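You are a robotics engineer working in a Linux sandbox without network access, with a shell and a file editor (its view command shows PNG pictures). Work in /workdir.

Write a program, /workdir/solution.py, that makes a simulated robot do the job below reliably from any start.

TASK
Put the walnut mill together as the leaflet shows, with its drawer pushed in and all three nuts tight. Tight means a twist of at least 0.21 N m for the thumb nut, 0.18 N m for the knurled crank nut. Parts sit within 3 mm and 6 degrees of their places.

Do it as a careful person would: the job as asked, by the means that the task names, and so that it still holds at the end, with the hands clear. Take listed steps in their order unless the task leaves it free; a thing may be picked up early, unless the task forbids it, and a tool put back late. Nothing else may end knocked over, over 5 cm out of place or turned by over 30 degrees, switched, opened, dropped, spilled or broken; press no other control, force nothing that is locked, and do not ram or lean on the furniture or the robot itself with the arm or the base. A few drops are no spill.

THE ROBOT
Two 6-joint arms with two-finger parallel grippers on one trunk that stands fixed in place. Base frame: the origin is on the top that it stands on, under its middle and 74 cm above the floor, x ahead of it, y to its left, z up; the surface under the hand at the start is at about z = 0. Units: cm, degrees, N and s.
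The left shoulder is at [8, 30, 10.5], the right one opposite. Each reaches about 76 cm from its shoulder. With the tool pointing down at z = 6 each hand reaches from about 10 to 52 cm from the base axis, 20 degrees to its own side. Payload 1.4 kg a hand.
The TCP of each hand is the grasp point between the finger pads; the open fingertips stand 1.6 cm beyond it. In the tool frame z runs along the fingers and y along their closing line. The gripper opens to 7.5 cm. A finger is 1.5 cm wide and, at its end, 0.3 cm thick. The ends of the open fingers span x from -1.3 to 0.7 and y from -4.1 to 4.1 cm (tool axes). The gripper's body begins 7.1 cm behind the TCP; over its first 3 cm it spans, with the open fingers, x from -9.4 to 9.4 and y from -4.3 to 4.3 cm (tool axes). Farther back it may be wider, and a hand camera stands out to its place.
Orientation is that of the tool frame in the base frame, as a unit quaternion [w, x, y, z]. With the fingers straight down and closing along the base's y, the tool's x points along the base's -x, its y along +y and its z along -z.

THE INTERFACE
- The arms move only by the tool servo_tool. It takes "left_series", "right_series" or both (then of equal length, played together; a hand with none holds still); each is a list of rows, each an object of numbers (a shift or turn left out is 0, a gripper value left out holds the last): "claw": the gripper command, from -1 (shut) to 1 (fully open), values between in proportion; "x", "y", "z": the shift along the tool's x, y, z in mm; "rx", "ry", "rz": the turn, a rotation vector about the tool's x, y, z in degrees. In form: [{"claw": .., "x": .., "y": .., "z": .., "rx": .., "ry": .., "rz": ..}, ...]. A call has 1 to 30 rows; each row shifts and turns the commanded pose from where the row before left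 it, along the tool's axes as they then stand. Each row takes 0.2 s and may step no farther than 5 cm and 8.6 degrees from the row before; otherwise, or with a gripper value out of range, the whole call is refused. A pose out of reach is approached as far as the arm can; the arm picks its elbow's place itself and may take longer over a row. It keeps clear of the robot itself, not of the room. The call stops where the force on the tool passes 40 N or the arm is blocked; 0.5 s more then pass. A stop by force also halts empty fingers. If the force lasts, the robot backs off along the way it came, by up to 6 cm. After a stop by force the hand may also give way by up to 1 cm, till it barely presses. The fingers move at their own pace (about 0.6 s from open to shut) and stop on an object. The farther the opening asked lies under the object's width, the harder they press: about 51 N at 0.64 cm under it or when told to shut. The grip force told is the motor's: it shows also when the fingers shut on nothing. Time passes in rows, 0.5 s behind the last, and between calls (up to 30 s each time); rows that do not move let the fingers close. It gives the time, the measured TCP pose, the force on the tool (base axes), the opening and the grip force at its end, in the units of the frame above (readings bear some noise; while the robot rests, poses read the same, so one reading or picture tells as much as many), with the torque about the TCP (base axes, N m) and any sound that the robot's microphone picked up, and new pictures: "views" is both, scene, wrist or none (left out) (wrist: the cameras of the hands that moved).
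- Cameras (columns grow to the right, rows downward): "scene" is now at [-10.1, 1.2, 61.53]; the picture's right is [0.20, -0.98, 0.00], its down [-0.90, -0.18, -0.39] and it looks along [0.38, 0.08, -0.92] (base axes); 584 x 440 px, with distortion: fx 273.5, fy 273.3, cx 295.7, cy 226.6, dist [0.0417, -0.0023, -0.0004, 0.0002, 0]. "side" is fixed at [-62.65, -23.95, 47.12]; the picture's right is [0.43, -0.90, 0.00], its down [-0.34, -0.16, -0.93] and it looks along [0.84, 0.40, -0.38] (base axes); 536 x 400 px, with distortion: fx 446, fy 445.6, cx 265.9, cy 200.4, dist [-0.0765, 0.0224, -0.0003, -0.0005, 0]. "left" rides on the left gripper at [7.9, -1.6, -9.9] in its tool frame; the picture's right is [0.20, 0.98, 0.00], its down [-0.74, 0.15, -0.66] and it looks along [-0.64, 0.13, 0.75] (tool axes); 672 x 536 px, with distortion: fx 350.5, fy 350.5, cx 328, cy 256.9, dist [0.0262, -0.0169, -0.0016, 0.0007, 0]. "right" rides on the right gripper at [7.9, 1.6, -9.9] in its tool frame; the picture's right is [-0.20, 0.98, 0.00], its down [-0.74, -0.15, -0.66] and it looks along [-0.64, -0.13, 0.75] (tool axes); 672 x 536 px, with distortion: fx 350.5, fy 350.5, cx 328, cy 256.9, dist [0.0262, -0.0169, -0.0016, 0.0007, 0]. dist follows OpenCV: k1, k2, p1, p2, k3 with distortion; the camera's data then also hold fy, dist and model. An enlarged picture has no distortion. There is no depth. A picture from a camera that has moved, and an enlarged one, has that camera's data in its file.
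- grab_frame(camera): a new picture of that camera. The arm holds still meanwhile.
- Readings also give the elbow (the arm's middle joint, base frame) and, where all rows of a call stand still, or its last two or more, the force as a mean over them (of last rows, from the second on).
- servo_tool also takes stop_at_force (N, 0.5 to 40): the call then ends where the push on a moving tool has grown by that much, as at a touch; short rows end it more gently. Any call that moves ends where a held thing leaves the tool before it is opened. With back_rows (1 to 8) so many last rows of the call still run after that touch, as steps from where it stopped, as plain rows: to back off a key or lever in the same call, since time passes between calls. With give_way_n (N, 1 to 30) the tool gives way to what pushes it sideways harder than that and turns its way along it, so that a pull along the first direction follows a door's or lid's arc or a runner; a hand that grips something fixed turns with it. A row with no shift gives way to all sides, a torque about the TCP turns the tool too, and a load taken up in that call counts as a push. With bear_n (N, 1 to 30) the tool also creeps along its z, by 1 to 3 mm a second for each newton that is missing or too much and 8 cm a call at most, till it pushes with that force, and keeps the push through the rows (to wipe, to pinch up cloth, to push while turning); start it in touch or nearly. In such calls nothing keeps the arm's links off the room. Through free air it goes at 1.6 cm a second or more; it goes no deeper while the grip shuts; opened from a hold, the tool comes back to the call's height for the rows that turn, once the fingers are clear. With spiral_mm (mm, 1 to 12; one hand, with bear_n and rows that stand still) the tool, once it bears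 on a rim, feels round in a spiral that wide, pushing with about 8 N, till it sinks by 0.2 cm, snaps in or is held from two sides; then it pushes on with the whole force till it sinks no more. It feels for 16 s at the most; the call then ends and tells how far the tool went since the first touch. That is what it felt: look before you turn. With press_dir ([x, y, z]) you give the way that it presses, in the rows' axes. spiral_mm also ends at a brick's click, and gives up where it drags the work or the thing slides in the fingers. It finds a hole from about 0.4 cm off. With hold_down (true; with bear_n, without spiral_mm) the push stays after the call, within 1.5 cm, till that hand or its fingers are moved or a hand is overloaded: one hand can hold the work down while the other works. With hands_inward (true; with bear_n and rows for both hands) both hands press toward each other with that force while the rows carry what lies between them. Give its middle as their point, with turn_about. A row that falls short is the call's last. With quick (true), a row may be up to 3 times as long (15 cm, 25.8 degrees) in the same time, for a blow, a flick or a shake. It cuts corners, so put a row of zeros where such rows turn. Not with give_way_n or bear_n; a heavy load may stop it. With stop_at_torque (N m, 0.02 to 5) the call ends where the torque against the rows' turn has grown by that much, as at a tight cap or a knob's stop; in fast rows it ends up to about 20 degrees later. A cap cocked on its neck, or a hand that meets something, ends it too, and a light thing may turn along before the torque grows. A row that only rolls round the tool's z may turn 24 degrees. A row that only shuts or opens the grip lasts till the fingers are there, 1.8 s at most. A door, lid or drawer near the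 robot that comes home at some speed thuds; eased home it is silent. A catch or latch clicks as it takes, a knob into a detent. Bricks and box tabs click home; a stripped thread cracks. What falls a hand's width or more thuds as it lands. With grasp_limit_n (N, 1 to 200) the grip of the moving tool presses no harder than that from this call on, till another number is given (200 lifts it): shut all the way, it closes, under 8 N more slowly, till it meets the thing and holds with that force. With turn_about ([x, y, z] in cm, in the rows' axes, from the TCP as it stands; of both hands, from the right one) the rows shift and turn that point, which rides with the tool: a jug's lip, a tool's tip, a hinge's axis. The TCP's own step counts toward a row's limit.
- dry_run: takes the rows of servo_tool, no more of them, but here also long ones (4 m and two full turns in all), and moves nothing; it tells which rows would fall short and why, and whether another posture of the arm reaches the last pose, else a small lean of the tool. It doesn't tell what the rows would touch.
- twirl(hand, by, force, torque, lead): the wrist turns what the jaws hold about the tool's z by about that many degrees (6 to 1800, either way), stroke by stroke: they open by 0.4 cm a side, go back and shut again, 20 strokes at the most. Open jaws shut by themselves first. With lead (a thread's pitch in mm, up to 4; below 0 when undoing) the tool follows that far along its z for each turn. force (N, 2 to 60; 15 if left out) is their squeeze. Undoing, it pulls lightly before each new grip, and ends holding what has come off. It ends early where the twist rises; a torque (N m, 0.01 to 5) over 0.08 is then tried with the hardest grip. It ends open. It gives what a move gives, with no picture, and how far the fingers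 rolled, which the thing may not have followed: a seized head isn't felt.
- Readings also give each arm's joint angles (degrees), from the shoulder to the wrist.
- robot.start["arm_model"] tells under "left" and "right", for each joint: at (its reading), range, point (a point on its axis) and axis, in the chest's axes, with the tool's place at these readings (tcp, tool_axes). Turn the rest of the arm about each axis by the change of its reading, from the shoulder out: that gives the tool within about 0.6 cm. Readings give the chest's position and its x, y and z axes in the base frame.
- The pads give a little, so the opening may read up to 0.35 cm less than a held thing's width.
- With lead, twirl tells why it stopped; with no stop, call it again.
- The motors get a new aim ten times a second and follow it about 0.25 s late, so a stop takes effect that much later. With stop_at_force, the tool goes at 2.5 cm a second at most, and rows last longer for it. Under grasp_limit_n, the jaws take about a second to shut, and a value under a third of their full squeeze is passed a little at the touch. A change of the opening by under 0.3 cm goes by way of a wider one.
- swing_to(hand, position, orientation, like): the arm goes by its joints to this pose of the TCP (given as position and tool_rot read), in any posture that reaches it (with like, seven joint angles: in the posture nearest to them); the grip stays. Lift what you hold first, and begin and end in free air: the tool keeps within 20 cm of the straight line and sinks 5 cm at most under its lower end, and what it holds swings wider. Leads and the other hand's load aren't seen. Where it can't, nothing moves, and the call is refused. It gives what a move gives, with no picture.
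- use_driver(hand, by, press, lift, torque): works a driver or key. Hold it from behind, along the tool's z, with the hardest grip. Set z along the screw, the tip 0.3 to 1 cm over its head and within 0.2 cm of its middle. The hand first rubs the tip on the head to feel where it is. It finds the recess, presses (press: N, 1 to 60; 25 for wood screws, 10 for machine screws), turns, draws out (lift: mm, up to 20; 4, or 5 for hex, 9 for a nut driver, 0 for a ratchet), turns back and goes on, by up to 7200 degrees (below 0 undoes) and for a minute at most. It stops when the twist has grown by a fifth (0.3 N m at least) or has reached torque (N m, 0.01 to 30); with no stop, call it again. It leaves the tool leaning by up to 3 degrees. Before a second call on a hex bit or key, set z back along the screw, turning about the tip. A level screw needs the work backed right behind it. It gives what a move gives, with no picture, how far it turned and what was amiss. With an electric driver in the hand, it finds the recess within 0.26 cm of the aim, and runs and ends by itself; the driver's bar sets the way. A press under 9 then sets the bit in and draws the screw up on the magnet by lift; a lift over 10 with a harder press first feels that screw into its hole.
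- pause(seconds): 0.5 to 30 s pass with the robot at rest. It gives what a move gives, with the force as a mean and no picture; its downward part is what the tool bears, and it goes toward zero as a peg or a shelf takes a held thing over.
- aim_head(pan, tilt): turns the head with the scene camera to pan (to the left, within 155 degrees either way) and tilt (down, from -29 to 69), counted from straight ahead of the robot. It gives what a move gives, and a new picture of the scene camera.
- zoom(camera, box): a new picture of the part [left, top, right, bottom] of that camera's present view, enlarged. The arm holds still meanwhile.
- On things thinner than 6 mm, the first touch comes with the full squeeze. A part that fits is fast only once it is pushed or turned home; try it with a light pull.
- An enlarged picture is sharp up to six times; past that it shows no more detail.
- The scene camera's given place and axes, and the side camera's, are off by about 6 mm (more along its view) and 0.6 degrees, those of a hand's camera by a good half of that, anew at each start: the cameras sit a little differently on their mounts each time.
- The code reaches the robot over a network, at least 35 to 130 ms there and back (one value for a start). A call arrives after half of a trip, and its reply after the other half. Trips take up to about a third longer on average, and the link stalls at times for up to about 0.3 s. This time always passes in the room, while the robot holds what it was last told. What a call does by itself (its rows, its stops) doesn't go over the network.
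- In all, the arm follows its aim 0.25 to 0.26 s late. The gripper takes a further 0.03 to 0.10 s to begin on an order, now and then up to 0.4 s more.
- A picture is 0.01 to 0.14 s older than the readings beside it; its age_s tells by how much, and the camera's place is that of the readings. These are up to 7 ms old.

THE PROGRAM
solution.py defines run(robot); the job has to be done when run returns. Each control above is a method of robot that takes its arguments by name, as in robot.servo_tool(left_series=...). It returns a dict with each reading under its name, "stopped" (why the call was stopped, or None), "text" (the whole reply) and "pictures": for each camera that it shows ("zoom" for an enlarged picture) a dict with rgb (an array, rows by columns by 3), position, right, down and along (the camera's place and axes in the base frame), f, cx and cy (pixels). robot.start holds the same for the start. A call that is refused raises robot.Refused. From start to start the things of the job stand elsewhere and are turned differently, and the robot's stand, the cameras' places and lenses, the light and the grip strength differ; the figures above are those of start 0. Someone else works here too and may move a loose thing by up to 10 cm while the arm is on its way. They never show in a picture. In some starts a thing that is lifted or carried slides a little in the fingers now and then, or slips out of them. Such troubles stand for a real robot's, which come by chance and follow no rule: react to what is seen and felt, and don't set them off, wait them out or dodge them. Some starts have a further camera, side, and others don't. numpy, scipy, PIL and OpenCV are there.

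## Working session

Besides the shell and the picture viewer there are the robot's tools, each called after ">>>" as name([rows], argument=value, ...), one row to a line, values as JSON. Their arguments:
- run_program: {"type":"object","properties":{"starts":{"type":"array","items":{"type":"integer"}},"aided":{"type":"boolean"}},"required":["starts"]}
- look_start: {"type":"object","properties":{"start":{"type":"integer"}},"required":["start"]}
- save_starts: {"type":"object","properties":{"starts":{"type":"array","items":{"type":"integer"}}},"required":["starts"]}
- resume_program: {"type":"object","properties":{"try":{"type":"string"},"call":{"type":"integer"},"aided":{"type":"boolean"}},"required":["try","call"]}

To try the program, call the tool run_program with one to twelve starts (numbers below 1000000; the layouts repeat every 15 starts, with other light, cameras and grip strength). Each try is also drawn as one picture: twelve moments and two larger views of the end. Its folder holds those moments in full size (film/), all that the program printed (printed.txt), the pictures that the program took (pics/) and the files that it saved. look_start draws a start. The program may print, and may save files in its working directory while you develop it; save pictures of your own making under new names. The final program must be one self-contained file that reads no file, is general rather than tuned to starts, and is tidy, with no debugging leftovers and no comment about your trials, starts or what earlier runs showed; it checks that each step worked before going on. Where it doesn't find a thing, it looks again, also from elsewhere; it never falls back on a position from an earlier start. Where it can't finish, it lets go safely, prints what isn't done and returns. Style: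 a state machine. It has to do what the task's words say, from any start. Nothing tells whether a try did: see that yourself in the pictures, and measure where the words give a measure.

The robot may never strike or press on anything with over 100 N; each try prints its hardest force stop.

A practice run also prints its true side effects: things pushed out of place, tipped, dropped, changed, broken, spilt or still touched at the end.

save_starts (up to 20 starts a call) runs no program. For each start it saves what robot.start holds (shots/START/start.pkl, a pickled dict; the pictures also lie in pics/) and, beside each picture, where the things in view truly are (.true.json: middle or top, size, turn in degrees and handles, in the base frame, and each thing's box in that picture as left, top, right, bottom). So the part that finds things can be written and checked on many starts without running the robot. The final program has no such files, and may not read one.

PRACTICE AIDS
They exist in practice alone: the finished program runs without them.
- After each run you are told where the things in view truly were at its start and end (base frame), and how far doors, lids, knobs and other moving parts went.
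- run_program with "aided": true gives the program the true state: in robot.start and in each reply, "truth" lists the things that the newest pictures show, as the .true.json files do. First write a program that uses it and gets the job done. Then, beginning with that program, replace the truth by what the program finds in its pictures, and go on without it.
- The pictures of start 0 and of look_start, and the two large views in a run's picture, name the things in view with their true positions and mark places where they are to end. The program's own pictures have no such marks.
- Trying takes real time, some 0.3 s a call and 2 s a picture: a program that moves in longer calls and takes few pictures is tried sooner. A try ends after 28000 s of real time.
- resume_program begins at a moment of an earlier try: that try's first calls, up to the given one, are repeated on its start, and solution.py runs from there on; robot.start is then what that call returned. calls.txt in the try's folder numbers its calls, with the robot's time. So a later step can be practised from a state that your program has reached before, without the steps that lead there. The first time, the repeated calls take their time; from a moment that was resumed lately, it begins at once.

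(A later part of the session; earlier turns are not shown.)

```bash
cd /workdir; cat tr.sh l.sh v.py | head -40; grep -c CRASH runs/037*/trace.txt; grep -E "STATE|PRINT|LOOK|FIND" runs/037_start93/trace.txt | cut -c1-220 | sed -n 1,90p
```

```text
#!/bin/bash
# tr.sh run start pattern [from] [to]
awk -v a=${4:-0} -v b=${5:-99999} '($1+0>=a && $1+0<=b)' /workdir/runs/$(printf %03d $((10#$1)))_start$2/trace.txt | grep -E "${3:-.}" | sed -E 's/ +/ /g; s/\[ /[/g; s/ \]/]/g; s/([ [-])0\./\1./g' | cut -c1-${W:-200}
#!/bin/bash
W=400 ./tr.sh "$@" | sed -E 's/ F \[[^]]*\] Tz [-.0-9]+//; s/ cpu=[0-9]+//; s/dhand \[[^]]*\] //' | cut -c1-${W:-170}
import cv2,numpy as np,sys,glob
L='/workdir/runs/%03d_start%s/look/'%(int(sys.argv[1]),sys.argv[2])
ims=[cv2.imread(L+'%04d.jpg'%int(f)) for f in sys.argv[3:]]; w=max(i.shape[1] for i in ims)
cv2.imwrite('/tmp/m.jpg',np.vstack([np.pad(i,((0,0),(0,w-i.shape[1]),(0,0))) for i in ims]))
runs/037_start100/trace.txt:0
runs/037_start90/trace.txt:0
runs/037_start91/trace.txt:0
runs/037_start92/trace.txt:0
runs/037_start93/trace.txt:0
runs/037_start94/trace.txt:0
runs/037_start95/trace.txt:0
runs/037_start99/trace.txt:0
0 STATE prepare drawer t=0 cpu=1 mem=200 
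27   FIND base True pre 1.05 ['1.04/0.71 e0.5 T0'] [35.32  3.91  9.42]
28   FIND leaflet True pre 1.15 ['1.19/0.90 e1.4 T1'] [ 55.03 -10.89  13.29]
29   FIND drawer True pre 1.08 ['1.13/0.82 e1.2 T1'] [53.7  46.52  2.23]
30   FIND block True pre 1.34 ['1.36/0.96 e1.4 T1'] [27.89 -9.42  1.55]
31   FIND bridge True pre 1.32 ['1.30/0.93 e1.4 T1'] [ 14.07 -13.37   0.54]
32   FIND crank True pre 1.22 ['1.11/0.83 e1.2 T0'] [-4.91 -9.72  2.22]
33   FIND hopper True pre 0.97 ['0.85/0.75 e1.9 T0'] [68.21 18.6   2.73]
34   FIND spindle True pre 0.89 ['0.92/0.67 e1.1 T97'] [23.19 20.95  1.15]
35   FIND burr ring True pre 1.00 ['1.14/0.82 e1.4 T0'] [46.09 31.42  1.01]
36   FIND bushing True pre 1.16 ['1.22/0.93 e1.8 T0'] [66.56 40.91  1.05]
37   FIND thumb nut True pre 1.22 ['1.25/0.90 e1.2 T0'] [15.08 10.02  0.7 ]
38   FIND thumb nut True pre 1.08 ['1.12/0.79 e1.6 T0'] [ 30.53 -25.67   0.7 ]
39   FIND crank nut True pre 1.01 ['1.19/0.86 e1.5 T0'] [45.82 18.46  0.7 ]
51 STATE survey drawer t=142 cpu=29 mem=377 
63 STATE search drawer t=162 cpu=34 mem=470 
69 STATE choose drawer t=173 cpu=34 mem=470 
69 STATE fetch drawer t=180 cpu=39 mem=470 crank nut left cost 0.7 final False w 2.54 pad [ 0.  -0.   1.1] q [-17.  33.  85.  52.   0.   1.] -> [-71.  26.  95.  49.  -2. -11.]
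73   LOOK True 4 crank n=0.67 0.7/0.7/0.6 dhand [0.52 0.79 0.15] dlocal [ 0.03 -0.01  0.    0.04 -0.02  0.55] 
76   LOOK False 4 crank n=0.10 0.1/0.1 dhand [-0.01  0.03  0.02] dlocal [-0.    0.01  0.   -0.    0.    0.  ] 
76 PRINT fetch: the crank nut is not where it was
76 STATE recover drawer t=193 cpu=41 mem=470 
79 STATE survey drawer t=196 cpu=41 mem=470 
91   FIND crank nut True pre 0.94 ['1.02/0.84 e8.3 T0'] [46.99 10.06  0.7 ]
91 STATE search drawer t=218 cpu=47 mem=483 
97 STATE choose drawer t=225 cpu=47 mem=483 
97 STATE fetch drawer t=231 cpu=52 mem=483 crank nut left cost 1.7 final False w 2.54 pad [-0.  -0.   1.1] q [-20.  37.  80.  53.  29.  70.] -> [-72.  10. 121.  19.  -1.  -2.]
101   LOOK True 4 crank n=0.66 0.6/0.7/0.6 dhand [ 0.15  0.13 -0.15] dlocal [-0.12 -0.04  0.08  0.08  0.03  1.71] 
104   LOOK True 4 crank n=0.71 0.7/0.7 dhand [-0.01  0.07 -0.02] dlocal [-0.04  0.02  0.01  0.02 -0.03  2.65] 
109   LOOK True 1 crank n=0.83 base=0.78 0.6/0.8 dhand [-0.01 -0.05 -0.02] dlocal [-0.01  0.04  0.01  0.21 -0.33 -0.01] 
109 STATE set_down drawer t=253 cpu=55 mem=483 
113   LOOK True 1 crank n=0.74 base=0.49 0.0/0.7/0.7 dhand [ 0.26  0.79 -0.62] dlocal [-0.01 -0.01 -0.02  0.3   0.13 -0.01] 
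116   LOOK True 1 crank n=0.78 0.0/0.8 dhand [-0.05  0.07 -0.02] dlocal [ 0.01 -0.02 -0.    0.03 -0.06 -0.01] 
122   LOOK True 7 crank n=0.59 0.2/0.6 dhand [-0.05  0.    0.04] dlocal [-0.15 -0.45 -0.    0.    0.    0.02] 
122 STATE choose drawer t=277 cpu=58 mem=483 
122 STATE fetch drawer t=279 cpu=59 mem=483 drawer left cost 12.3 final False w 0.35 pad [ 4.22 -0.8   2.8 ] q [15. 42. 67. 50. -2. -6.] -> [-11.  26.  92.  58.  20.  79.]
127   LOOK True 4 drawer=0.67 0.8/0.6/0.7 dhand [ 0.41 -0.18 -0.03] dlocal [-0.    0.    0.01  0.05  0.07  0.09] 
130   LOOK True 4 drawer=0.68 0.8/0.6 dhand [ 0.06 -0.01 -0.18] dlocal [-0.01  0.04 -0.    0.02 -0.03 -0.1 ] 
136   LOOK True 1 drawer=0.77 0.9/0.7 dhand [-0.02  0.05  0.  ] dlocal [-0.02 -0.12  0.    0.07  0.21  0.21] 
136 STATE set_down drawer t=304 cpu=63 mem=483 
139   LOOK True 4 drawer=0.68 0.8/0.6 dhand [-0.18 -0.02 -0.02] dlocal [ 0.03 -0.04 -0.27  0.13 -0.37 -0.01] 
142   LOOK True 4 drawer=0.65 0.7/0.6 dhand [0.07 0.02 0.05] dlocal [-0.03  0.01 -0.    0.02  0.36 -0.01] 
148   LOOK True 7 drawer=0.66 0.7/0.6 dhand [-0.09 -0.15 -0.13] dlocal [-0.12  0.09  0.   -0.    0.   -0.01] 
148 STATE choose drawer t=325 cpu=67 mem=483 
148 STATE fetch drawer t=326 cpu=67 mem=483 drawer left cost 5.4 final True w 1.15 pad [ 1.5  -4.03  3.3 ] q [-11.   8. 122.  10.  -7.  -8.] -> [-31.   2. 125.  14.  13.  16.]
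152   LOOK True 4 drawer=0.63 0.6/0.6/0.6 dhand [-0.02 -0.03  0.02] dlocal [-0.04 -0.02 -0.   -0.    0.   -0.2 ] 
155   LOOK True 1 drawer=0.70 base=0.81 0.6/0.8 dhand [ 0.04 -0.15 -0.03] dlocal [ 0.02 -0.01 -0.   -0.    0.   -0.09] 
164   LOOK True 1 drawer=0.75 base=0.81 0.8/0.7 dhand [-0.02 -0.02 -0.12] dlocal [-0.19 -0.09  0.05 -0.11  0.65 -0.29] 
164 STATE insert drawer t=346 cpu=71 mem=483 
168   LOOK True 1 base=0.77 0.7/0.8 dhand [ 1.16 -1.15 -0.86] dlocal [ 0.01  0.01  0.   -0.    0.   -0.08] 
171   LOOK True 1 drawer=0.74 base=0.72 0.8/0.9/0.6 dhand [-0.04 -0.01  0.01] dlocal [ 0.12  0.02 -0.   -0.07 -0.62 -0.02] 
176   LOOK True 4 drawer=0.65 0.7/0.8/0.5 dhand [-0.    0.08 -0.03] dlocal [ 0.01  0.01  0.01  0.37  0.03 -0.02] 
184   LOOK True 4 drawer=0.56 0.8/0.2/0.5/0.6 dhand [-0.06 -0.12 -0.04] dlocal [ 0.17 -0.02 -0.36  0.47 -0.33  0.21] 
184 STATE choose drawer t=381 cpu=77 mem=483 
184 STATE push drawer t=382 cpu=78 mem=483 
189   LOOK True 1 drawer=0.70 base=0.70 0.9/0.6/0.6 dhand [-0.1  -0.13  0.07] dlocal [ 0.01  0.    0.03  0.45 -0.19 -0.06] 
192   LOOK True 1 drawer=0.71 base=0.69 0.9/0.6 dhand [ 0.08  0.13 -0.  ] dlocal [ 0.    0.02  0.03  0.02  0.06 -0.12] 
199 STATE check drawer t=405 cpu=80 mem=483 
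205   LOOK False 7 drawer=0.30 0.0/0.3/0.4 dhand [-0.09  0.11  0.07] dlocal [-0.05  0.1   0.01  1.28 -0.24  0.6 ] 
210   LOOK True 4 drawer=0.49 0.2/0.5/0.5 dhand [-0.08 -0.07  0.27] dlocal [ 0.12  1.    0.42  5.68  1.87 -1.92] 
212   LOOK False 4 drawer=0.00 0.0/0.0 dhand [-0. -0.  0.] dlocal [-0.  0.  0.  0.  0. -0.] 
212 PRINT check: the drawer does not sit right
212 STATE recover drawer t=431 cpu=86 mem=483 
212 STATE survey drawer t=431 cpu=86 mem=483 
223 STATE search drawer t=449 cpu=90 mem=510 
229 STATE choose drawer t=457 cpu=91 mem=510 
229 STATE fetch drawer t=458 cpu=91 mem=510 drawer left cost 15.8 final True w 1.8 pad [-0.  -6.2  2.4] q [-26.  33.  79.  65.  -2. -64.] -> [-31.  31.  82.  64. -10. -70.]
232   LOOK True 4 drawer=0.61 0.1/0.7 dhand [ 0.13 -0.29  0.14] dlocal [ 0.02 -0.05  0.04 -0.11 -0.1  -0.  ] 
235   LOOK False 4 drawer=0.22 0.2/0.2 dhand [-0.05 -0.18 -0.02] dlocal [ 0.    0.   -0.    0.   -0.01 -0.01] 
235 PRINT fetch: the drawer is not where it was
235 STATE recover drawer t=466 cpu=93 mem=510 
237 STATE survey drawer t=468 cpu=93 mem=510 
248   FIND drawer False pre 0.30 [] 
249 STATE search drawer t=495 cpu=101 mem=510 
260   FIND drawer False pre 0.40 [] 
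260 STATE search drawer t=515 cpu=107 mem=510 
271   FIND drawer False pre 0.41 [] 
271 STATE search drawer t=535 cpu=113 mem=510 
273   LOOK True 1 base=0.75 0.7 dhand [0.17 0.31 0.12] dlocal [ 0.03  0.06  0.01  0.01 -0.01  0.05] 
273   FIND drawer False pre 0.42 [] 
273 STATE search drawer t=547 cpu=119 mem=510 
276   LOOK True 1 base=0.56 0.6 dhand [-0.13  0.08  0.05] dlocal [-0.   -0.02 -0.    0.    0.   -0.05] 
276   FIND drawer False pre 0.46 [] 
276 STATE search drawer t=560 cpu=122 mem=510 
279   LOOK True 1 base=0.81 0.8 dhand [0.04 0.1  0.01] dlocal [ 0.01  0.08 -0.   -0.    0.   -0.11] 
279   FIND drawer False pre 0.46 [] 
279 STATE search drawer t=570 cpu=124 mem=510 
282   LOOK True 1 base=0.00 0.0 dhand [-0. -0.  0.] dlocal [-0.  0. -0.  0.  0.  0.] 
282   FIND drawer False pre 0.36 [] 
282 STATE search drawer t=578 cpu=126 mem=510 
```

```bash
cd /workdir && grep -E "STATE|PRINT|LOOK|FIND" runs/037_start91/trace.txt | cut -c1-220 | awk '$1>1150' | head -50
```

```text
1160   FIND drawer False pre 0.36 [] 
1160 STATE search drawer t=2897 cpu=380 mem=525 
1172   FIND drawer False pre 0.64 ['0.47/0.53 e51.3 T99'] 
1172 STATE search drawer t=2915 cpu=386 mem=525 
1174   LOOK True 1 base=0.96 1.0 dhand [ 0.1   0.13 -0.05] dlocal [-0.01  0.01  0.    0.   -0.   -0.03] 
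1174   FIND drawer False pre 0.42 [] 
1174 STATE search drawer t=2924 cpu=389 mem=525 
1176   LOOK True 1 base=0.00 0.0 dhand [-0. -0.  0.] dlocal [-0. -0.  0.  0.  0.  0.] 
1177   FIND drawer False pre 0.64 ['0.67/0.51 e37.9 T90'] 
1177 STATE search drawer t=2934 cpu=392 mem=525 
1180   LOOK True 4 base=0.83 0.8 dhand [0.07 0.06 0.19] dlocal [-0.01  0.02  0.   -0.   -0.   -0.19] 
1180   FIND drawer False pre 0.49 [] 
1180 STATE search drawer t=2947 cpu=395 mem=525 
1182   LOOK True 1 base=0.82 0.8 dhand [ 0.03 -0.06  0.15] dlocal [-0.02  0.01  0.   -0.    0.    0.33] 
1182   FIND drawer False pre 0.42 [] 
1182 STATE search drawer t=2954 cpu=399 mem=525 
1185   LOOK True 1 base=0.81 0.8 dhand [-0.06  0.01 -0.03] dlocal [ 0.02  0.    0.    0.   -0.   -0.2 ] 
1185   FIND drawer False pre 0.33 [] 
1185 STATE search drawer t=2964 cpu=401 mem=525 
1188   LOOK True 1 base=0.00 0.0 dhand [ 0. -0.  0.] dlocal [-0. -0.  0.  0.  0.  0.] 
1189   FIND drawer False pre 0.63 ['0.51/0.42 e82.1 T93'] 
1189 STATE search drawer t=2975 cpu=404 mem=525 
1193   LOOK True 1 base=0.00 0.0 dhand [0.13 0.02 0.33] dlocal [ 0.   -0.    0.    0.   -0.   -0.01] 
1193   FIND drawer False pre 0.45 [] 
1193 STATE search drawer t=2989 cpu=407 mem=525 
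1197   LOOK True 1 base=0.00 0.0 dhand [-0. -0.  0.] dlocal [-0. -0.  0.  0.  0.  0.] 
1197   FIND drawer False pre 0.43 [] 
1197 STATE search drawer t=3001 cpu=410 mem=525 
1203 STATE choose drawer t=3010 cpu=410 mem=525 
1203 PRINT choose: no drawer is to be seen
1203 STATE recover drawer t=3010 cpu=410 mem=525 
1203 STATE survey drawer t=3010 cpu=410 mem=525 
1214   FIND drawer False pre 0.28 [] 
1215 STATE search drawer t=3031 cpu=420 mem=525 
1226   FIND drawer False pre 0.33 [] 
1226 STATE search drawer t=3044 cpu=425 mem=525 
1238   FIND drawer False pre 0.60 ['0.41/0.48 e51.5 T99'] 
1238 STATE search drawer t=3060 cpu=430 mem=526 
1240   LOOK True 1 base=0.82 0.8 dhand [ 0.11  0.13 -0.12] dlocal [-0.02  0.02  0.    0.   -0.   -0.02] 
1240   FIND drawer False pre 0.32 [] 
1240 STATE search drawer t=3067 cpu=434 mem=526 
1242   LOOK True 1 base=0.00 0.0 dhand [-0. -0.  0.] dlocal [-0. -0.  0.  0.  0.  0.] 
1242   FIND drawer False pre 0.43 [] 
1242 STATE search drawer t=3073 cpu=436 mem=526 
1244   LOOK True 4 base=0.58 0.6 dhand [-0.06 -0.05  0.08] dlocal [ 0.02 -0.02  0.    0.   -0.   -0.07] 
1244   FIND drawer False pre 0.47 [] 
1244 STATE search drawer t=3081 cpu=439 mem=526 
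1246   LOOK True 1 base=0.81 0.8 dhand [0.05 0.01 0.01] dlocal [-0.03  0.01  0.    0.    0.   -0.05] 
1247   FIND drawer True pre 0.94 ['0.88/0.70 e73.1 T91'] [ 41.65 -43.73   5.73]
1247 STATE search drawer t=3091 cpu=443 mem=526 
```

```bash
cd /workdir && ./l.sh 37 91 'STATE|PRINT|LOOK|FIND' 0 1100 | grep -B8 -A5 -E "STATE check"; python3 v.py 37 93 205 210 232; for s in 90 92 94 95 99 100; do echo == $s; ./l.sh 37 $s 'STATE|PRINT|LOOK' | grep -A3 "STATE check"; done
```

```text
86 LOOK True 1 base=0.75 .7/0.8 dlocal [. . .02 -.02 .04 -.05] 
89 LOOK True 1 drawer=0.72 base=0.82 .8/0.8/0.6 dlocal [.06 -.05 .07 -.71 -.09 -.04] 
94 LOOK True 4 drawer=0.69 .9/0.8/0.6 dlocal [.05 .02 .04 .15 .12 -.22] 
105 LOOK True 1 drawer=0.70 base=0.72 .8/0.6/0.7/0.7 dlocal [.04 .1 .07 -.01 -.32 .46] 
105 STATE choose drawer t=251 mem=471 
105 STATE push drawer t=252 mem=471 
110 LOOK True 1 drawer=0.71 base=0.73 .9/0.6 dlocal [-. .02 .04 .68 .29 -.37] 
113 LOOK True 4 drawer=0.64 .9/0.5 dlocal [-.01 .04 .04 .56 .16 -.35] 
121 STATE check drawer t=280 mem=471 
127 LOOK False 7 drawer=0.28 .2/0.3/0.3 dlocal [-.02 .08 -.03 .73 -.13 .35] 
132 LOOK True 7 drawer=0.69 .0/0.7/0.7 dlocal [.11 2.53 .17 -1.35 -.16 -.37] 
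132 STATE choose drawer t=312 mem=471 
132 STATE advance drawer t=312 mem=471 
132 STATE choose burr ring t=312 mem=471 
--
906 LOOK True 4 crank=0.72 .7/0.7 dlocal [-.01 .02 .02 -.3 -.12 -.12] 
909 LOOK True 1 crank=0.79 base=0.83 .7/0.8 dlocal [. .02 -.03 .7 .14 .06] 
915 LOOK True 4 crank=0.66 .7/0.6 dlocal [-.03 .06 .03 -1.04 .03 -.23] 
919 LOOK True 4 crank n=0.00 .0/0.0/0.0 dlocal [-.08 .05 .01 -.28 -.11 .01] 
922 LOOK True 4 crank n=0.00 .0/0.0 dlocal [-.02 .01 . . -.24 -.01] 
926 LOOK True 4 crank n=0.00 .0/0.0 dlocal [-.01 -. . -.21 -.17 .01] 
1044 LOOK True 4 crank n=0.00 .0/0.0/0.0 dlocal [.15 -.09 .08 .1 .09 .06] 
1044 STATE advance crank nut t=2696 mem=524 
1044 STATE check drawer t=2696 mem=524 
1051 LOOK False 4 drawer=0.26 .0/0.3/0.3 dlocal [. -. -. . -. .] 
1056 LOOK False 4 drawer=0.38 .3/0.5/0.4 dlocal [. . . . . -.] 
1058 LOOK True 4 drawer=0.75 .8/0.0 dlocal [-. .12 -.04 .21 -9.61 .04] 
1058 PRINT check: the drawer does not sit right
1058 STATE recover drawer t=2725 mem=524 
== 90
174 STATE check drawer t=375 mem=472 
180 LOOK True 1 drawer=0.73 base=0.76 .7/0.7/0.7 dlocal [-.12 .01 .1 .42 -.03 .35] 
180 STATE choose drawer t=389 mem=472 
180 STATE advance drawer t=389 mem=472 
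--
1359 STATE check drawer t=3316 mem=531 
1366 LOOK True 7 drawer=0.00 .0/0.0/0.0 dlocal [-.05 .05 .09 .4 -.52 -.37] 
1366 STATE choose drawer t=3330 mem=531 
1366 STATE advance drawer t=3330 mem=531 
== 92
127 STATE check drawer t=299 mem=469 
134 LOOK True 4 drawer=0.69 .5/0.7/0.8 dlocal [-.11 -.01 .02 -.22 . .41] 
134 STATE choose drawer t=319 mem=469 
134 STATE advance drawer t=319 mem=469 
--
1054 STATE check drawer t=2764 mem=492 
1062 LOOK True 4 drawer=0.75 .7/0.7/0.8 dlocal [-.07 .04 .06 .16 -.12 .1] 
1062 STATE choose drawer t=2782 mem=492 
1062 STATE advance drawer t=2782 mem=492 
== 94
202 STATE check drawer t=399 mem=473 
209 LOOK True 4 drawer=0.64 .8/0.5/0.7 dlocal [-.16 .17 -.05 -.18 -.12 .17] 
209 STATE choose drawer t=417 mem=473 
209 STATE advance drawer t=417 mem=473 
--
1128 STATE check drawer t=2992 mem=473 
1136 LOOK True 7 drawer=0.00 .0/0.0/0.0 dlocal [-.12 .08 -.03 .09 -.38 -.17] 
1136 STATE choose drawer t=3011 mem=473 
1136 STATE advance drawer t=3011 mem=473 
== 95
115 STATE check drawer t=269 mem=463 
121 LOOK True 4 drawer=0.68 .0/0.6/0.7 dlocal [-.22 .99 .03 1.06 .01 -.2] 
121 STATE choose drawer t=281 mem=463 
121 STATE advance drawer t=281 mem=463 
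--
1224 STATE check drawer t=3074 mem=547 
1231 LOOK True 4 drawer=0.69 .0/0.6/0.7 dlocal [-.18 .17 .11 1.28 .16 .66] 
1231 STATE choose drawer t=3088 mem=547 
1231 STATE advance drawer t=3088 mem=547 
== 99
120 STATE check drawer t=327 mem=470 
126 LOOK True 4 drawer=0.59 .0/0.5/0.6 dlocal [.02 .19 .04 -.63 .8 -.07] 
126 STATE choose drawer t=338 mem=470 
126 STATE advance drawer t=338 mem=470 
--
955 STATE check drawer t=2444 mem=470 
962 LOOK True 4 drawer=0.65 .0/0.6/0.7 dlocal [.04 .07 .05 -.03 .88 -.22] 
962 STATE choose drawer t=2461 mem=470 
962 STATE advance drawer t=2461 mem=470 
== 100
187 STATE check drawer t=376 mem=473 
193 LOOK True 4 drawer=0.57 .6/0.5/0.6 dlocal [.03 -.05 .06 -.51 -.15 -.23] 
193 STATE choose drawer t=390 mem=473 
193 STATE advance drawer t=390 mem=473 
--
1096 STATE check drawer t=2867 mem=549 
1103 LOOK True 1 drawer=0.78 base=0.84 .7/0.7/0.9 dlocal [.06 .02 .1 .82 .38 .45] 
1103 STATE choose drawer t=2883 mem=549 
1103 STATE advance drawer t=2883 mem=549 
```

View /tmp/m.jpg

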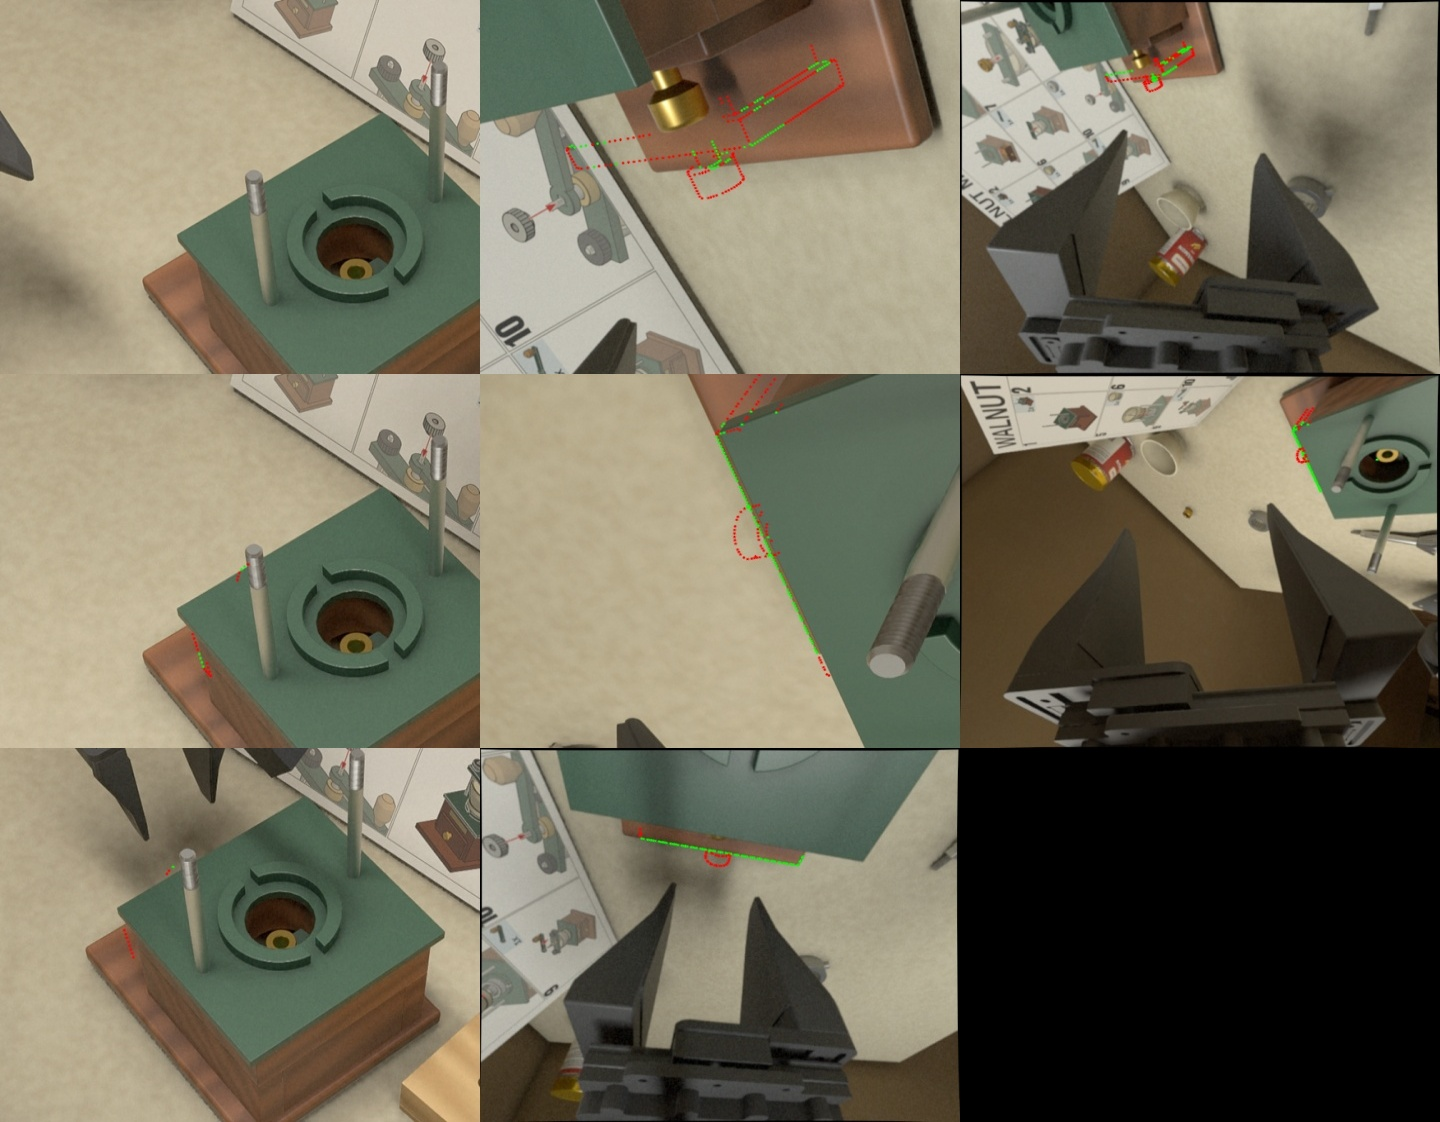

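```bash
cd /workdir && cat src/s30_fit.py && cat dev.py
```

```text
# ----------------------------------------------------------------------------
# Fitting the models' edges to pictures.
# ----------------------------------------------------------------------------

BINS = 12


class Picture:
    """A picture without distortion, taken from a camera frame (x right, y down, z along)."""

    def __init__(self, rgb, focal, centre, camera):
        self.rgb, self.focal, self.centre, self.camera = rgb, focal, np.asarray(centre, float), camera
        self.size = np.array(rgb.shape[1::-1])
        self.masked = np.zeros(rgb.shape[:2], np.uint8)

    @cached_property
    def tones(self):
        level = max(float(np.percentile(self.rgb[::4, ::4, 1], 90)), 40.0)
        return cv2.GaussianBlur(np.sqrt(self.rgb.astype(np.float32) / level + 0.04), (0, 0), 0.8)

    @cached_property
    def edge_gaps(self):
        """At half size, for each direction of an edge's normal, the distance to the nearest such edge."""
        edges, angle = find_edges(cv2.pyrDown(self.tones))
        gaps = [cv2.distanceTransform((~(edges & (abs(wrap(angle - 180 * k / BINS, 180)) < 17))).astype(np.uint8),
                                      cv2.DIST_L2, 3) for k in range(BINS)]
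        return np.minimum(2 * np.array(gaps), 500)

    def project(self, points):
        seen = apply(inverse(self.camera.world), points)
        depth = np.maximum(seen[..., 2:], 0.01)
        return seen[..., :2] / depth * self.focal + self.centre, depth[..., 0]

    def shows(self, pixels, border=3):
        inside = ((pixels > border) & (pixels < self.size - 1 - border)).all(-1)
        at = pixels[inside].round().astype(int)
        inside[inside] = self.masked[at[:, 1], at[:, 0]] == 0
        return inside


def find_edges(tones):
    """Thin edges above the picture's own grain, and the direction of the gradient."""
    dx, dy = cv2.Sobel(tones, cv2.CV_32F, 1, 0) / 8, cv2.Sobel(tones, cv2.CV_32F, 0, 1) / 8
    xx, yy, xy = (dx * dx).mean(2), (dy * dy).mean(2), (dx * dy).mean(2)
    angle = 0.5 * np.arctan2(2 * xy, xx - yy)
    strength = np.sqrt(np.hypot(xx - yy, 2 * xy))
    floor = 10000 * float(np.clip(2.2 * np.percentile(strength[::2, ::2], 40), 0.004, 0.009))
    edges = cv2.Canny((10000 * strength * np.cos(angle)).astype(np.int16),
                      (10000 * strength * np.sin(angle)).astype(np.int16), floor, 2 * floor, L2gradient=True)
    return edges > 0, np.degrees(angle)


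class Sight:
    """The edge points of one body that one picture should show."""

    def __init__(self, picture, body, occluders, most=420):
        self.picture, self.body = picture, body
        world, eye = body.world, picture.camera.place
        points, tangents, out = body.shape.edges(apply(inverse(world), eye))
        pixels, depth = picture.project(apply(world, points))
        length = np.linalg.norm(picture.project(apply(world, points + EDGE_STEP * tangents))[0] - pixels, axis=1)
        length = np.minimum(length, 40) * (picture.shows(pixels) & (depth > 2))
        spacing = max(3.0, length.sum() / (2 * most))
        keep = np.flatnonzero(np.diff(np.floor(np.cumsum(length) / spacing), prepend=0))
        for other in [body] + [o for o in occluders if o is not body]:
            back = inverse(other.world)
            keep = keep[~other.shape.blocks(apply(back @ world, points[keep] + 0.04 * out[keep]), apply(back, eye))]
        self.points, self.tangents = points[keep], tangents[keep]
        self.likely = np.zeros(len(keep))

    @property
    def matched(self):
        return self.likely > 0.3

    def linearise(self, loose):
        """Pixels, their derivatives by the fit's state, and pixels per cm."""
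        points = apply(self.body.world, self.points)
        camera = self.picture.camera
        pixels, depth = self.picture.project(points)
        slope = (pixels - self.picture.centre) / self.picture.focal
        axes = camera.world[:3, :3].T
        scale = self.picture.focal / depth
        by_point = (axes[None, :2] - slope[..., None] * axes[2]) * scale[:, None, None]
        by_twist = np.concatenate([by_point, np.radians(np.cross(points[:, None], by_point))], 2)
        twists = sum((self.body.hangs_on(frame) - camera.hangs_on(frame)) * twist_map(inverse(frame.world)) @ spread
                     for frame, spread in loose.items())
        return pixels, by_twist @ twists, scale

    def normals(self):
        world = self.body.world
        along = (self.picture.project(apply(world, self.points + 0.01 * self.tangents))[0]
                 - self.picture.project(apply(world, self.points))[0])
        along /= np.linalg.norm(along, axis=1, keepdims=True) + 1e-12
        return np.stack([-along[:, 1], along[:, 0]], 1)

    def probe(self, pixels, reach):
        """Notes the picture's edges across each model edge: their offsets and how marked they are."""
        self.origin, self.normal = pixels, self.normals()
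        along = np.stack([self.normal[:, 1], -self.normal[:, 0]], 1)
        steps = np.arange(-reach - 2, reach + 3)
        line = pixels[:, None] + steps[:, None] * self.normal[:, None]
        profile = np.mean([cv2.remap(self.picture.tones, (line + k * along[:, None]).astype(np.float32), None,
                                     cv2.INTER_LINEAR, borderMode=cv2.BORDER_REPLICATE)
                           for k in (-3, -1.5, 0, 1.5, 3)], 0)
        slope = np.sqrt(((profile[:, 2:] - profile[:, :-2]) ** 2).mean(2)) / 2
        before, here, after = slope[:, :-2], slope[:, 1:-1], slope[:, 2:]
        grain = float(np.clip(4 * np.percentile(slope, 35), 0.006, 0.02))
        marked = ((here > before) & (here >= after)) * here ** 3 / (here ** 3 + grain ** 3)
        marked *= (here / (here.max(1, keepdims=True) + 1e-9)) ** 0.4
        offset = steps[2:-2] + np.clip(0.5 * (after - before) / np.maximum(2 * here - before - after, 1e-9), -1, 1)
        best = np.argsort(-marked, axis=1)[:, :4]
        self.offset, self.marked = np.take_along_axis(offset, best, 1), np.take_along_axis(marked, best, 1)

    def match(self, pixels, width):
        """For each point, how far off the likeliest edge lies. Notes how likely it is."""
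        miss = self.offset - ((pixels - self.origin) * self.normal).sum(1)[:, None]
        likely = self.marked * np.exp(-0.5 * (miss / width[:, None]) ** 2)
        pick = np.arange(len(miss)), likely.argmax(1)
        self.likely = likely[pick]
        return miss[pick]


class Fit:
    """Moves the frames, within their doubt, until the bodies' edges lie on the pictures' edges."""

    def __init__(self, pairs, occluders=()):
        self.pairs, self.occluders = pairs, occluders
        self.belief = pairs[0][1].belief
        frames = [f for f in self.belief.slots if any(b.hangs_on(f) != p.camera.hangs_on(f) for p, b in pairs)]
        self.prior = self.belief.covariance.copy()
        spread, self.gain = self.belief.freedom(frames)
        self.loose = dict(zip(frames, spread.reshape(len(frames), 6, -1)))
        self.first = {frame: frame.local.copy() for frame in frames}
        self.state = np.zeros(spread.shape[1])
        self.firmness = np.eye(len(self.state))
        self.look()

    def look(self):
        sights = [Sight(picture, body, self.occluders) for picture, body in self.pairs]
        self.sights = [s for s in sights if len(s.points) > 3]

    def set_state(self, state):
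        self.state = state
        for frame, spread in self.loose.items():
            frame.local = self.first[frame] @ twisted(spread @ state)

    def undo(self):
        for frame in self.loose:
            frame.local = self.first[frame]
        return self

    def accept(self):
        self.undo()
        self.belief.covariance = self.prior
        self.belief.update(self.gain, self.state, np.linalg.inv(self.firmness))
        return self

    def search(self, count=1500):
        """Anneals a cloud of guesses on the edge distances, then refines the best of them."""
        terms = []
        for sight in self.sights:
            pixels, slopes, _ = sight.linearise(self.loose)
            normal = sight.normals()
            bins = np.round(np.arctan2(normal[:, 1], normal[:, 0]) * BINS / math.pi).astype(int) % BINS
            some = slice(None, None, 1 + sum(len(s.points) for s in self.sights) // 260)
            terms.append((sight.picture.edge_gaps, pixels[some], slopes[some], bins[some]))
        if not terms:
            return self
        slopes = np.concatenate([t[2] for t in terms]).reshape(-1, len(self.state))
        stiffness, axes = np.linalg.eigh(2 * slopes.T @ slopes / len(slopes))
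        axes, stiffness = axes[:, stiffness > 1], stiffness[stiffness > 1]
        width = max(math.sqrt(stiffness.sum()) / 3.5, 3.0)
        here = self.state @ axes
        cloud = RANDOM.normal(size=(2 * count, len(stiffness))) * 1.2 - here
        cloud[0] = 0
        while len(stiffness):
            score = -0.004 * ((cloud + here) ** 2).sum(1)
            for gaps, pixels, slope, bins in terms:
                shifts = cloud @ (slope @ axes).reshape(-1, len(stiffness)).T
                at = (pixels + shifts.reshape(len(cloud), -1, 2)) / 2 + 0.5
                column = np.clip(at[..., 0].astype(int), 0, gaps.shape[2] - 1)
                row = np.clip(at[..., 1].astype(int), 0, gaps.shape[1] - 1)
                score += (1 / (1 + (gaps[bins, row, column] / width) ** 2)).sum(1) * 2 / len(slopes)
            cloud = np.tile(cloud[np.argsort(-score)[:count // 15]], (15, 1))
            if width < 2.5:
                break
            width *= 0.7
            scatter = RANDOM.normal(size=cloud.shape) / np.sqrt(stiffness / (0.8 * width) ** 2 + 3)
            cloud[count // 15:] += scatter[count // 15:]
        self.set_state(self.state + axes @ cloud[0])
        self.look()
        return self.refine()

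    def refine(self, widths=(6.0, 3.0, 1.5)):
        for width in widths:
            for step in range(4):
                self.firmness, pull = np.eye(len(self.state)), -self.state
                for sight in self.sights:
                    pixels, slopes, scale = sight.linearise(self.loose)
                    if step == 0:
                        sight.probe(pixels, int(2.5 * width) + 3)
                    miss = sight.match(pixels, np.hypot(width * 0.85 ** step, 0.012 * scale))
                    weight = sight.likely / (sight.likely + 0.2) / (2 * np.hypot(0.6, 0.02 * scale)) ** 2
                    rows = np.einsum("nc,nck->nk", sight.normal, slopes)
                    self.firmness += rows.T @ (rows * weight[:, None])
                    pull = pull + rows.T @ (weight * miss)
                self.set_state(self.state + np.linalg.solve(self.firmness, pull))
        return self

    def matches(self, body=None, picture=None):
        """For each expected edge point on a body and what hangs on it, whether it was found."""
        return [found for s in self.sights if (body is None or s.body.hangs_on(body)) and picture in (None, s.picture)
                for found in s.matched]

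    def support(self, *of):
        matches = self.matches(*of)
        return np.count_nonzero(matches) / (len(matches) + 5)


def agreement(sights):
    return sum(s.likely.sum() for s in sights) / (sum(len(s.likely) for s in sights) + 5)


def find_turn(pictures, part, occluders):
    """Turns an almost round part about its axis until its marks lie on the pictures' edges."""
    shape, period = part.kind.marks
    marks, first, scores = Body(shape, part), part.local, []
    angles = wrap(np.arange(0, period, 3.0), period)
    for angle in angles:
        part.local = first @ rot_z(angle)
        sights = [sight for sight in (Sight(picture, marks, occluders, 60) for picture in pictures) if len(sight.points) > 3]
        for sight in sights:
            pixels, depth = sight.picture.project(apply(marks.world, sight.points))
            sight.probe(pixels, 6)
            sight.match(pixels, np.hypot(1.0, 0.025 * sight.picture.focal / depth))
        scores.append(agreement(sights))
    part.local = first
    if max(scores) > scores[0] + 0.04:
        part.local = first @ rot_z(angles[np.argmax(scores)])
        part.loosen(0.03, (0.5, 0.5, 3.0))
    return part.local is not first
import glob,pickle,json,sys
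for f in sorted(glob.glob('/workdir/src/s*.py')): exec(compile(open(f).read(),f,'exec'))
from mont import mont
from scipy.spatial import cKDTree
np.set_printoptions(precision=2,suppress=True,linewidth=170)
def load(f):
    p={k:(np.array(v) if isinstance(v,list) else v) for k,v in json.load(open(f+'.json')).items()}; p['rgb']=cv2.imread(f+'.png')[:,:,::-1].copy(); return p
def campose(p):
    u,_,v=np.linalg.svd(np.array([p['right'],p['down'],p['along']]).T); return pose(u@v,p['position'])
def mkpic(p,parent=None,frame=None):
    rgb=p['rgb']
    if 'dist' in p:
        K=np.array([[p['f'],0,p['cx']],[0,p['fy'],p['cy']],[0,0,1]]);K2=K.copy();K2[1,1]=p['f']
        rgb=cv2.undistort(rgb,K,np.array(p['dist']),None,K2)
    if frame is None:
        frame=Frame(parent).put(parent,campose(p))
    P=Picture(rgb,p['f'],(p['cx'],p['cy']),frame)
    if 'dist' in p: P.masked[:6]=P.masked[-6:]=1; P.masked[:,:6]=P.masked[:,-6:]=1
    return P
def draw(P,sights,k=1.5,txt=''):
    im=cv2.resize((255*(P.rgb[:,:,::-1]/255)**.6).astype(np.uint8),None,fx=k,fy=k,interpolation=cv2.INTER_CUBIC)
    for s in sights:
        if s.picture is not P: continue
        px=(P.project(apply(s.body.world,s.points))[0]+.5)*k-.5
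        for (u,v),m in zip(np.clip(px,-9,9000),s.matched): cv2.circle(im,(int(u*8),int(v*8)),8,(0,255,0) if m else (0,0,255),-1,cv2.LINE_AA,3)
    cv2.putText(im,txt,(4,18),0,.6,(0,255,255),1,cv2.LINE_AA)
    return im
def calibrate(make,par,fits,bodies,iters=4,sig=.2,width=1.5,fixed=()):
    names=[n for n in par if n not in fixed]; p0=dict(par)
    for it in range(iters):
        keys={(b.key,) if hasattr(b,'key') else () for b in bodies}; kof=lambda b:(b.key,) if hasattr(b,'key') else ()
        SH={k:make(*k,**par) for k in keys}; ALT={k:[make(*k,**{**par,n:par[n]+.01}) for n in names] for k in keys}
        for b in bodies: b.shape=SH[kof(b)]
        H=np.eye(len(names))/sig**2; g=-np.array([par[n]-p0[n] for n in names])/sig**2
        for F in fits:
            F.look(); F.refine((2*width,width))
            A=[];y=[];W=[]
            for s in F.sights:
                px,sl,sc=s.linearise(F.loose); s.probe(px,int(4*width)+3); miss=s.match(px,np.hypot(width,.012*sc)); lk=s.likely
                rows=np.einsum("nc,nck->nk",s.normal,sl); J=np.zeros((len(px),len(names)))
                if s.body in bodies:
                    eye=apply(inverse(s.body.world),s.picture.camera.place); sh=SH[kof(s.body)]; alt=ALT[kof(s.body)]
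                    def at(shape):
                        P,T,_=shape.edges(eye)
                        d,i=cKDTree(np.c_[P,.3*T]).query(np.c_[s.points,.3*s.tangents],k=4)
                        D=P[i]-s.points[:,None]; Tm=T[i]+s.tangents[:,None]; Tm/=np.linalg.norm(Tm,axis=2,keepdims=True)+1e-9
                        D-=(D*Tm).sum(2,keepdims=True)*Tm
                        D=D[np.arange(len(D)),np.linalg.norm(D,axis=2).argmin(1)]
                        ok=np.linalg.norm(D,axis=1)<.03
                        return ((s.picture.project(apply(s.body.world,s.points+D))[0]-px)*s.normal).sum(1),ok
                    b0,ok0=at(sh)
                    for k,a in enumerate(alt):
                        b1,ok=at(a); J[:,k]=(b1-b0)/.01*ok*ok0
                A.append(np.c_[J,rows]);y.append(miss);W.append(lk/(lk+.2)/(2*np.hypot(.6,.02*sc))**2)
            if not A: continue
            A=np.vstack(A);y=np.concatenate(y);W=np.concatenate(W);n=len(names)
            N=A.T@(A*W[:,None]);b=A.T@(W*y); N[n:,n:]+=np.eye(len(N)-n); b[n:]-=F.state
            K=N[:n,n:]@np.linalg.inv(N[n:,n:]); H+=N[:n,:n]-K@N[n:,:n]; g+=b[:n]-K@b[n:]
        d=np.linalg.solve(H,g)
        for n,v in zip(names,d): par[n]+=v
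    sd=np.sqrt(np.diag(np.linalg.inv(H)))
    print(', '.join(f'{n}={par[n]:.3f}({s*1000:.0f})' for n,s in zip(names,sd)))
    return par
exec(open('/workdir/plot.py').read())

class FakeRobot:
    def __init__(s,start): s.start=start
def draw_balls(im,P,c,r,k=1,col=(0,255,255)):
    px,d=P.project(c)
    for p,dd,rr in zip(px,d,r):
        if dd>rr+1 and abs(p).max()<5000: cv2.circle(im,(int(p[0]*k),int(p[1]*k)),int(k*rr*P.focal/dd),col,1,cv2.LINE_AA)
exec(open('/workdir/truth.py').read())
def truth_of(n):
    n%=15; T=[]
    def add(L):
        for t in L:
            if not any(t['name']==u['name'] and norm(np.subtract(t['centre'],u['centre']))<1 for u in T): T.append(t)
    for f in glob.glob(f'/workdir/runs/00[39]_start{n}/log.pkl'):
        for _,_,r,_ in pickle.load(open(f,'rb')): add(r.get('truth') or [])
    for g in glob.glob(f'/workdir/shots/{n}/pics/*.true.json'):
        j=json.load(open(g)); add(j if isinstance(j,list) else j.get('things',j))
    return T
exec(compile(open('/workdir/hooks.py').read(),'/workdir/hooks.py','exec'))
TT=json.load(open('/workdir/keep/truths.json'))
def world_of(n):
    s=Job(FakeRobot(pickle.load(open(f'/workdir/shots/{n}/start.pkl','rb'))))
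    for t in TT[n]:
        if t['name'] in TN:
            p=next(p for p in s.parts if p.kind.name==TN[t['name']] and not p.found); p.put(s.table,truth_pose(t)); p.found=True
    s.room.set_clutter(truth_heights(TT[n])); s.room.rest={'left':vec(20,-35,100,55,0,0),'right':vec(-20,-35,100,55,0,0)}
    return s
def why(s,p,place,moves,top=6):
    tools,widths,poor=p.kind.grasps; at=((place@p.kind.turns)[:,None]@tools).reshape(-1,4,4); w=np.tile(widths,len(p.kind.turns))
    for a in s.arms.values():
        st=[(m@at,w,0) for m in moves]+[(moved(moves[0]@at,b*way_out(moves[0]@at)),np.minimum(w+1.4,7.5),.2*b) for b in (0,1.5,3.5,6)]
        Q=[solve(a.side,t) for t,_,_ in st]; J=np.array([joint_room(a.side,q) for q in Q]); ok=np.flatnonzero(J.min(0)>-5)
        if not len(ok): print(a.side,'out of reach',J.min(0).max()); continue
        C=np.array([s.room.clearance(a,q[ok],o[ok],[p])-wn for q,(t,o,wn) in zip(Q,st)]); S=np.array([strain(a.side,q[ok]) for q in Q]).max(0)
        sc=np.minimum(C.min((0,2)),(J.min(0)[ok]-5)/10)
        for k in np.argsort(-sc)[:top]:
            t=at[ok[k]]; print(a.side,'pad',apply(inverse(place)@t,PAD).round(1),'lean %.0f az %.0f'%(angle_between(t[:3,2],-UP),bearing(t[:3,1])-90),'q',Q[0][ok[k]].round(),'jr %.0f@%d'%(J[:,ok[k]].min(),J[:,ok[k]].argmin()),'strain %.1f'%S[k],'clear',C[:,k,:3].min(0),C[:,k,:3].argmin(0))
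def upto(s,n):
    for s.done,step in enumerate(STEPS[:n]):
        p=[p for p in s.loose_parts if p.kind.name==step.name][-1]; p.put(s.mill,s.part(step.holder).world@step.seat)
    s.done=n
def pano(n):
    S=pickle.load(open(f'/workdir/runs/009_start{n}/shots.pkl','rb'))
    r,W=[(r,p) for t,c,r,p in S if t=='whole'][0]; tiles=[p for t,c,r,p in S if t=='tile']
    s=Job(FakeRobot(pickle.load(open(f'/workdir/shots/{n}/start.pkl','rb')))); s.head.local=camera_pose(W)
    for a in s.arms.values(): a.note(r)
    P=s.scene.develop(W); k=3; big=cv2.resize(P.rgb,None,fx=k,fy=k,interpolation=cv2.INTER_CUBIC); ref=big.copy(); f=P.focal*k; c=(P.centre+.5)*k-.5
    for p in tiles:
        z=f/p['f']; M=np.array([[z,0,c[0]-z*p['cx']],[0,z,c[1]-z*p['cy']]])
        w=cv2.warpAffine(p['rgb'],M,big.shape[1::-1],flags=cv2.INTER_CUBIC,borderMode=cv2.BORDER_REPLICATE); m=cv2.warpAffine(np.ones(p['rgb'].shape[:2],np.uint8),M,big.shape[1::-1],flags=0)>0
        big[m]=np.clip(w[m]*np.median(ref[m]/(w[m]+.1),axis=0),0,255)
    return s,Picture(big,f,c,s.scene)
PANOS=(0,1,2,3,4,5,6,7,8,10,13,14)
def put_truth(s,n):
    for t in TT[n%15]:
        if t['name'] in TN:
            p=next(p for p in s.parts if p.kind.name==TN[t['name']] and not p.found); p.put(s.table,truth_pose(t)).loosen_flat(.15,1); p.found=True
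```

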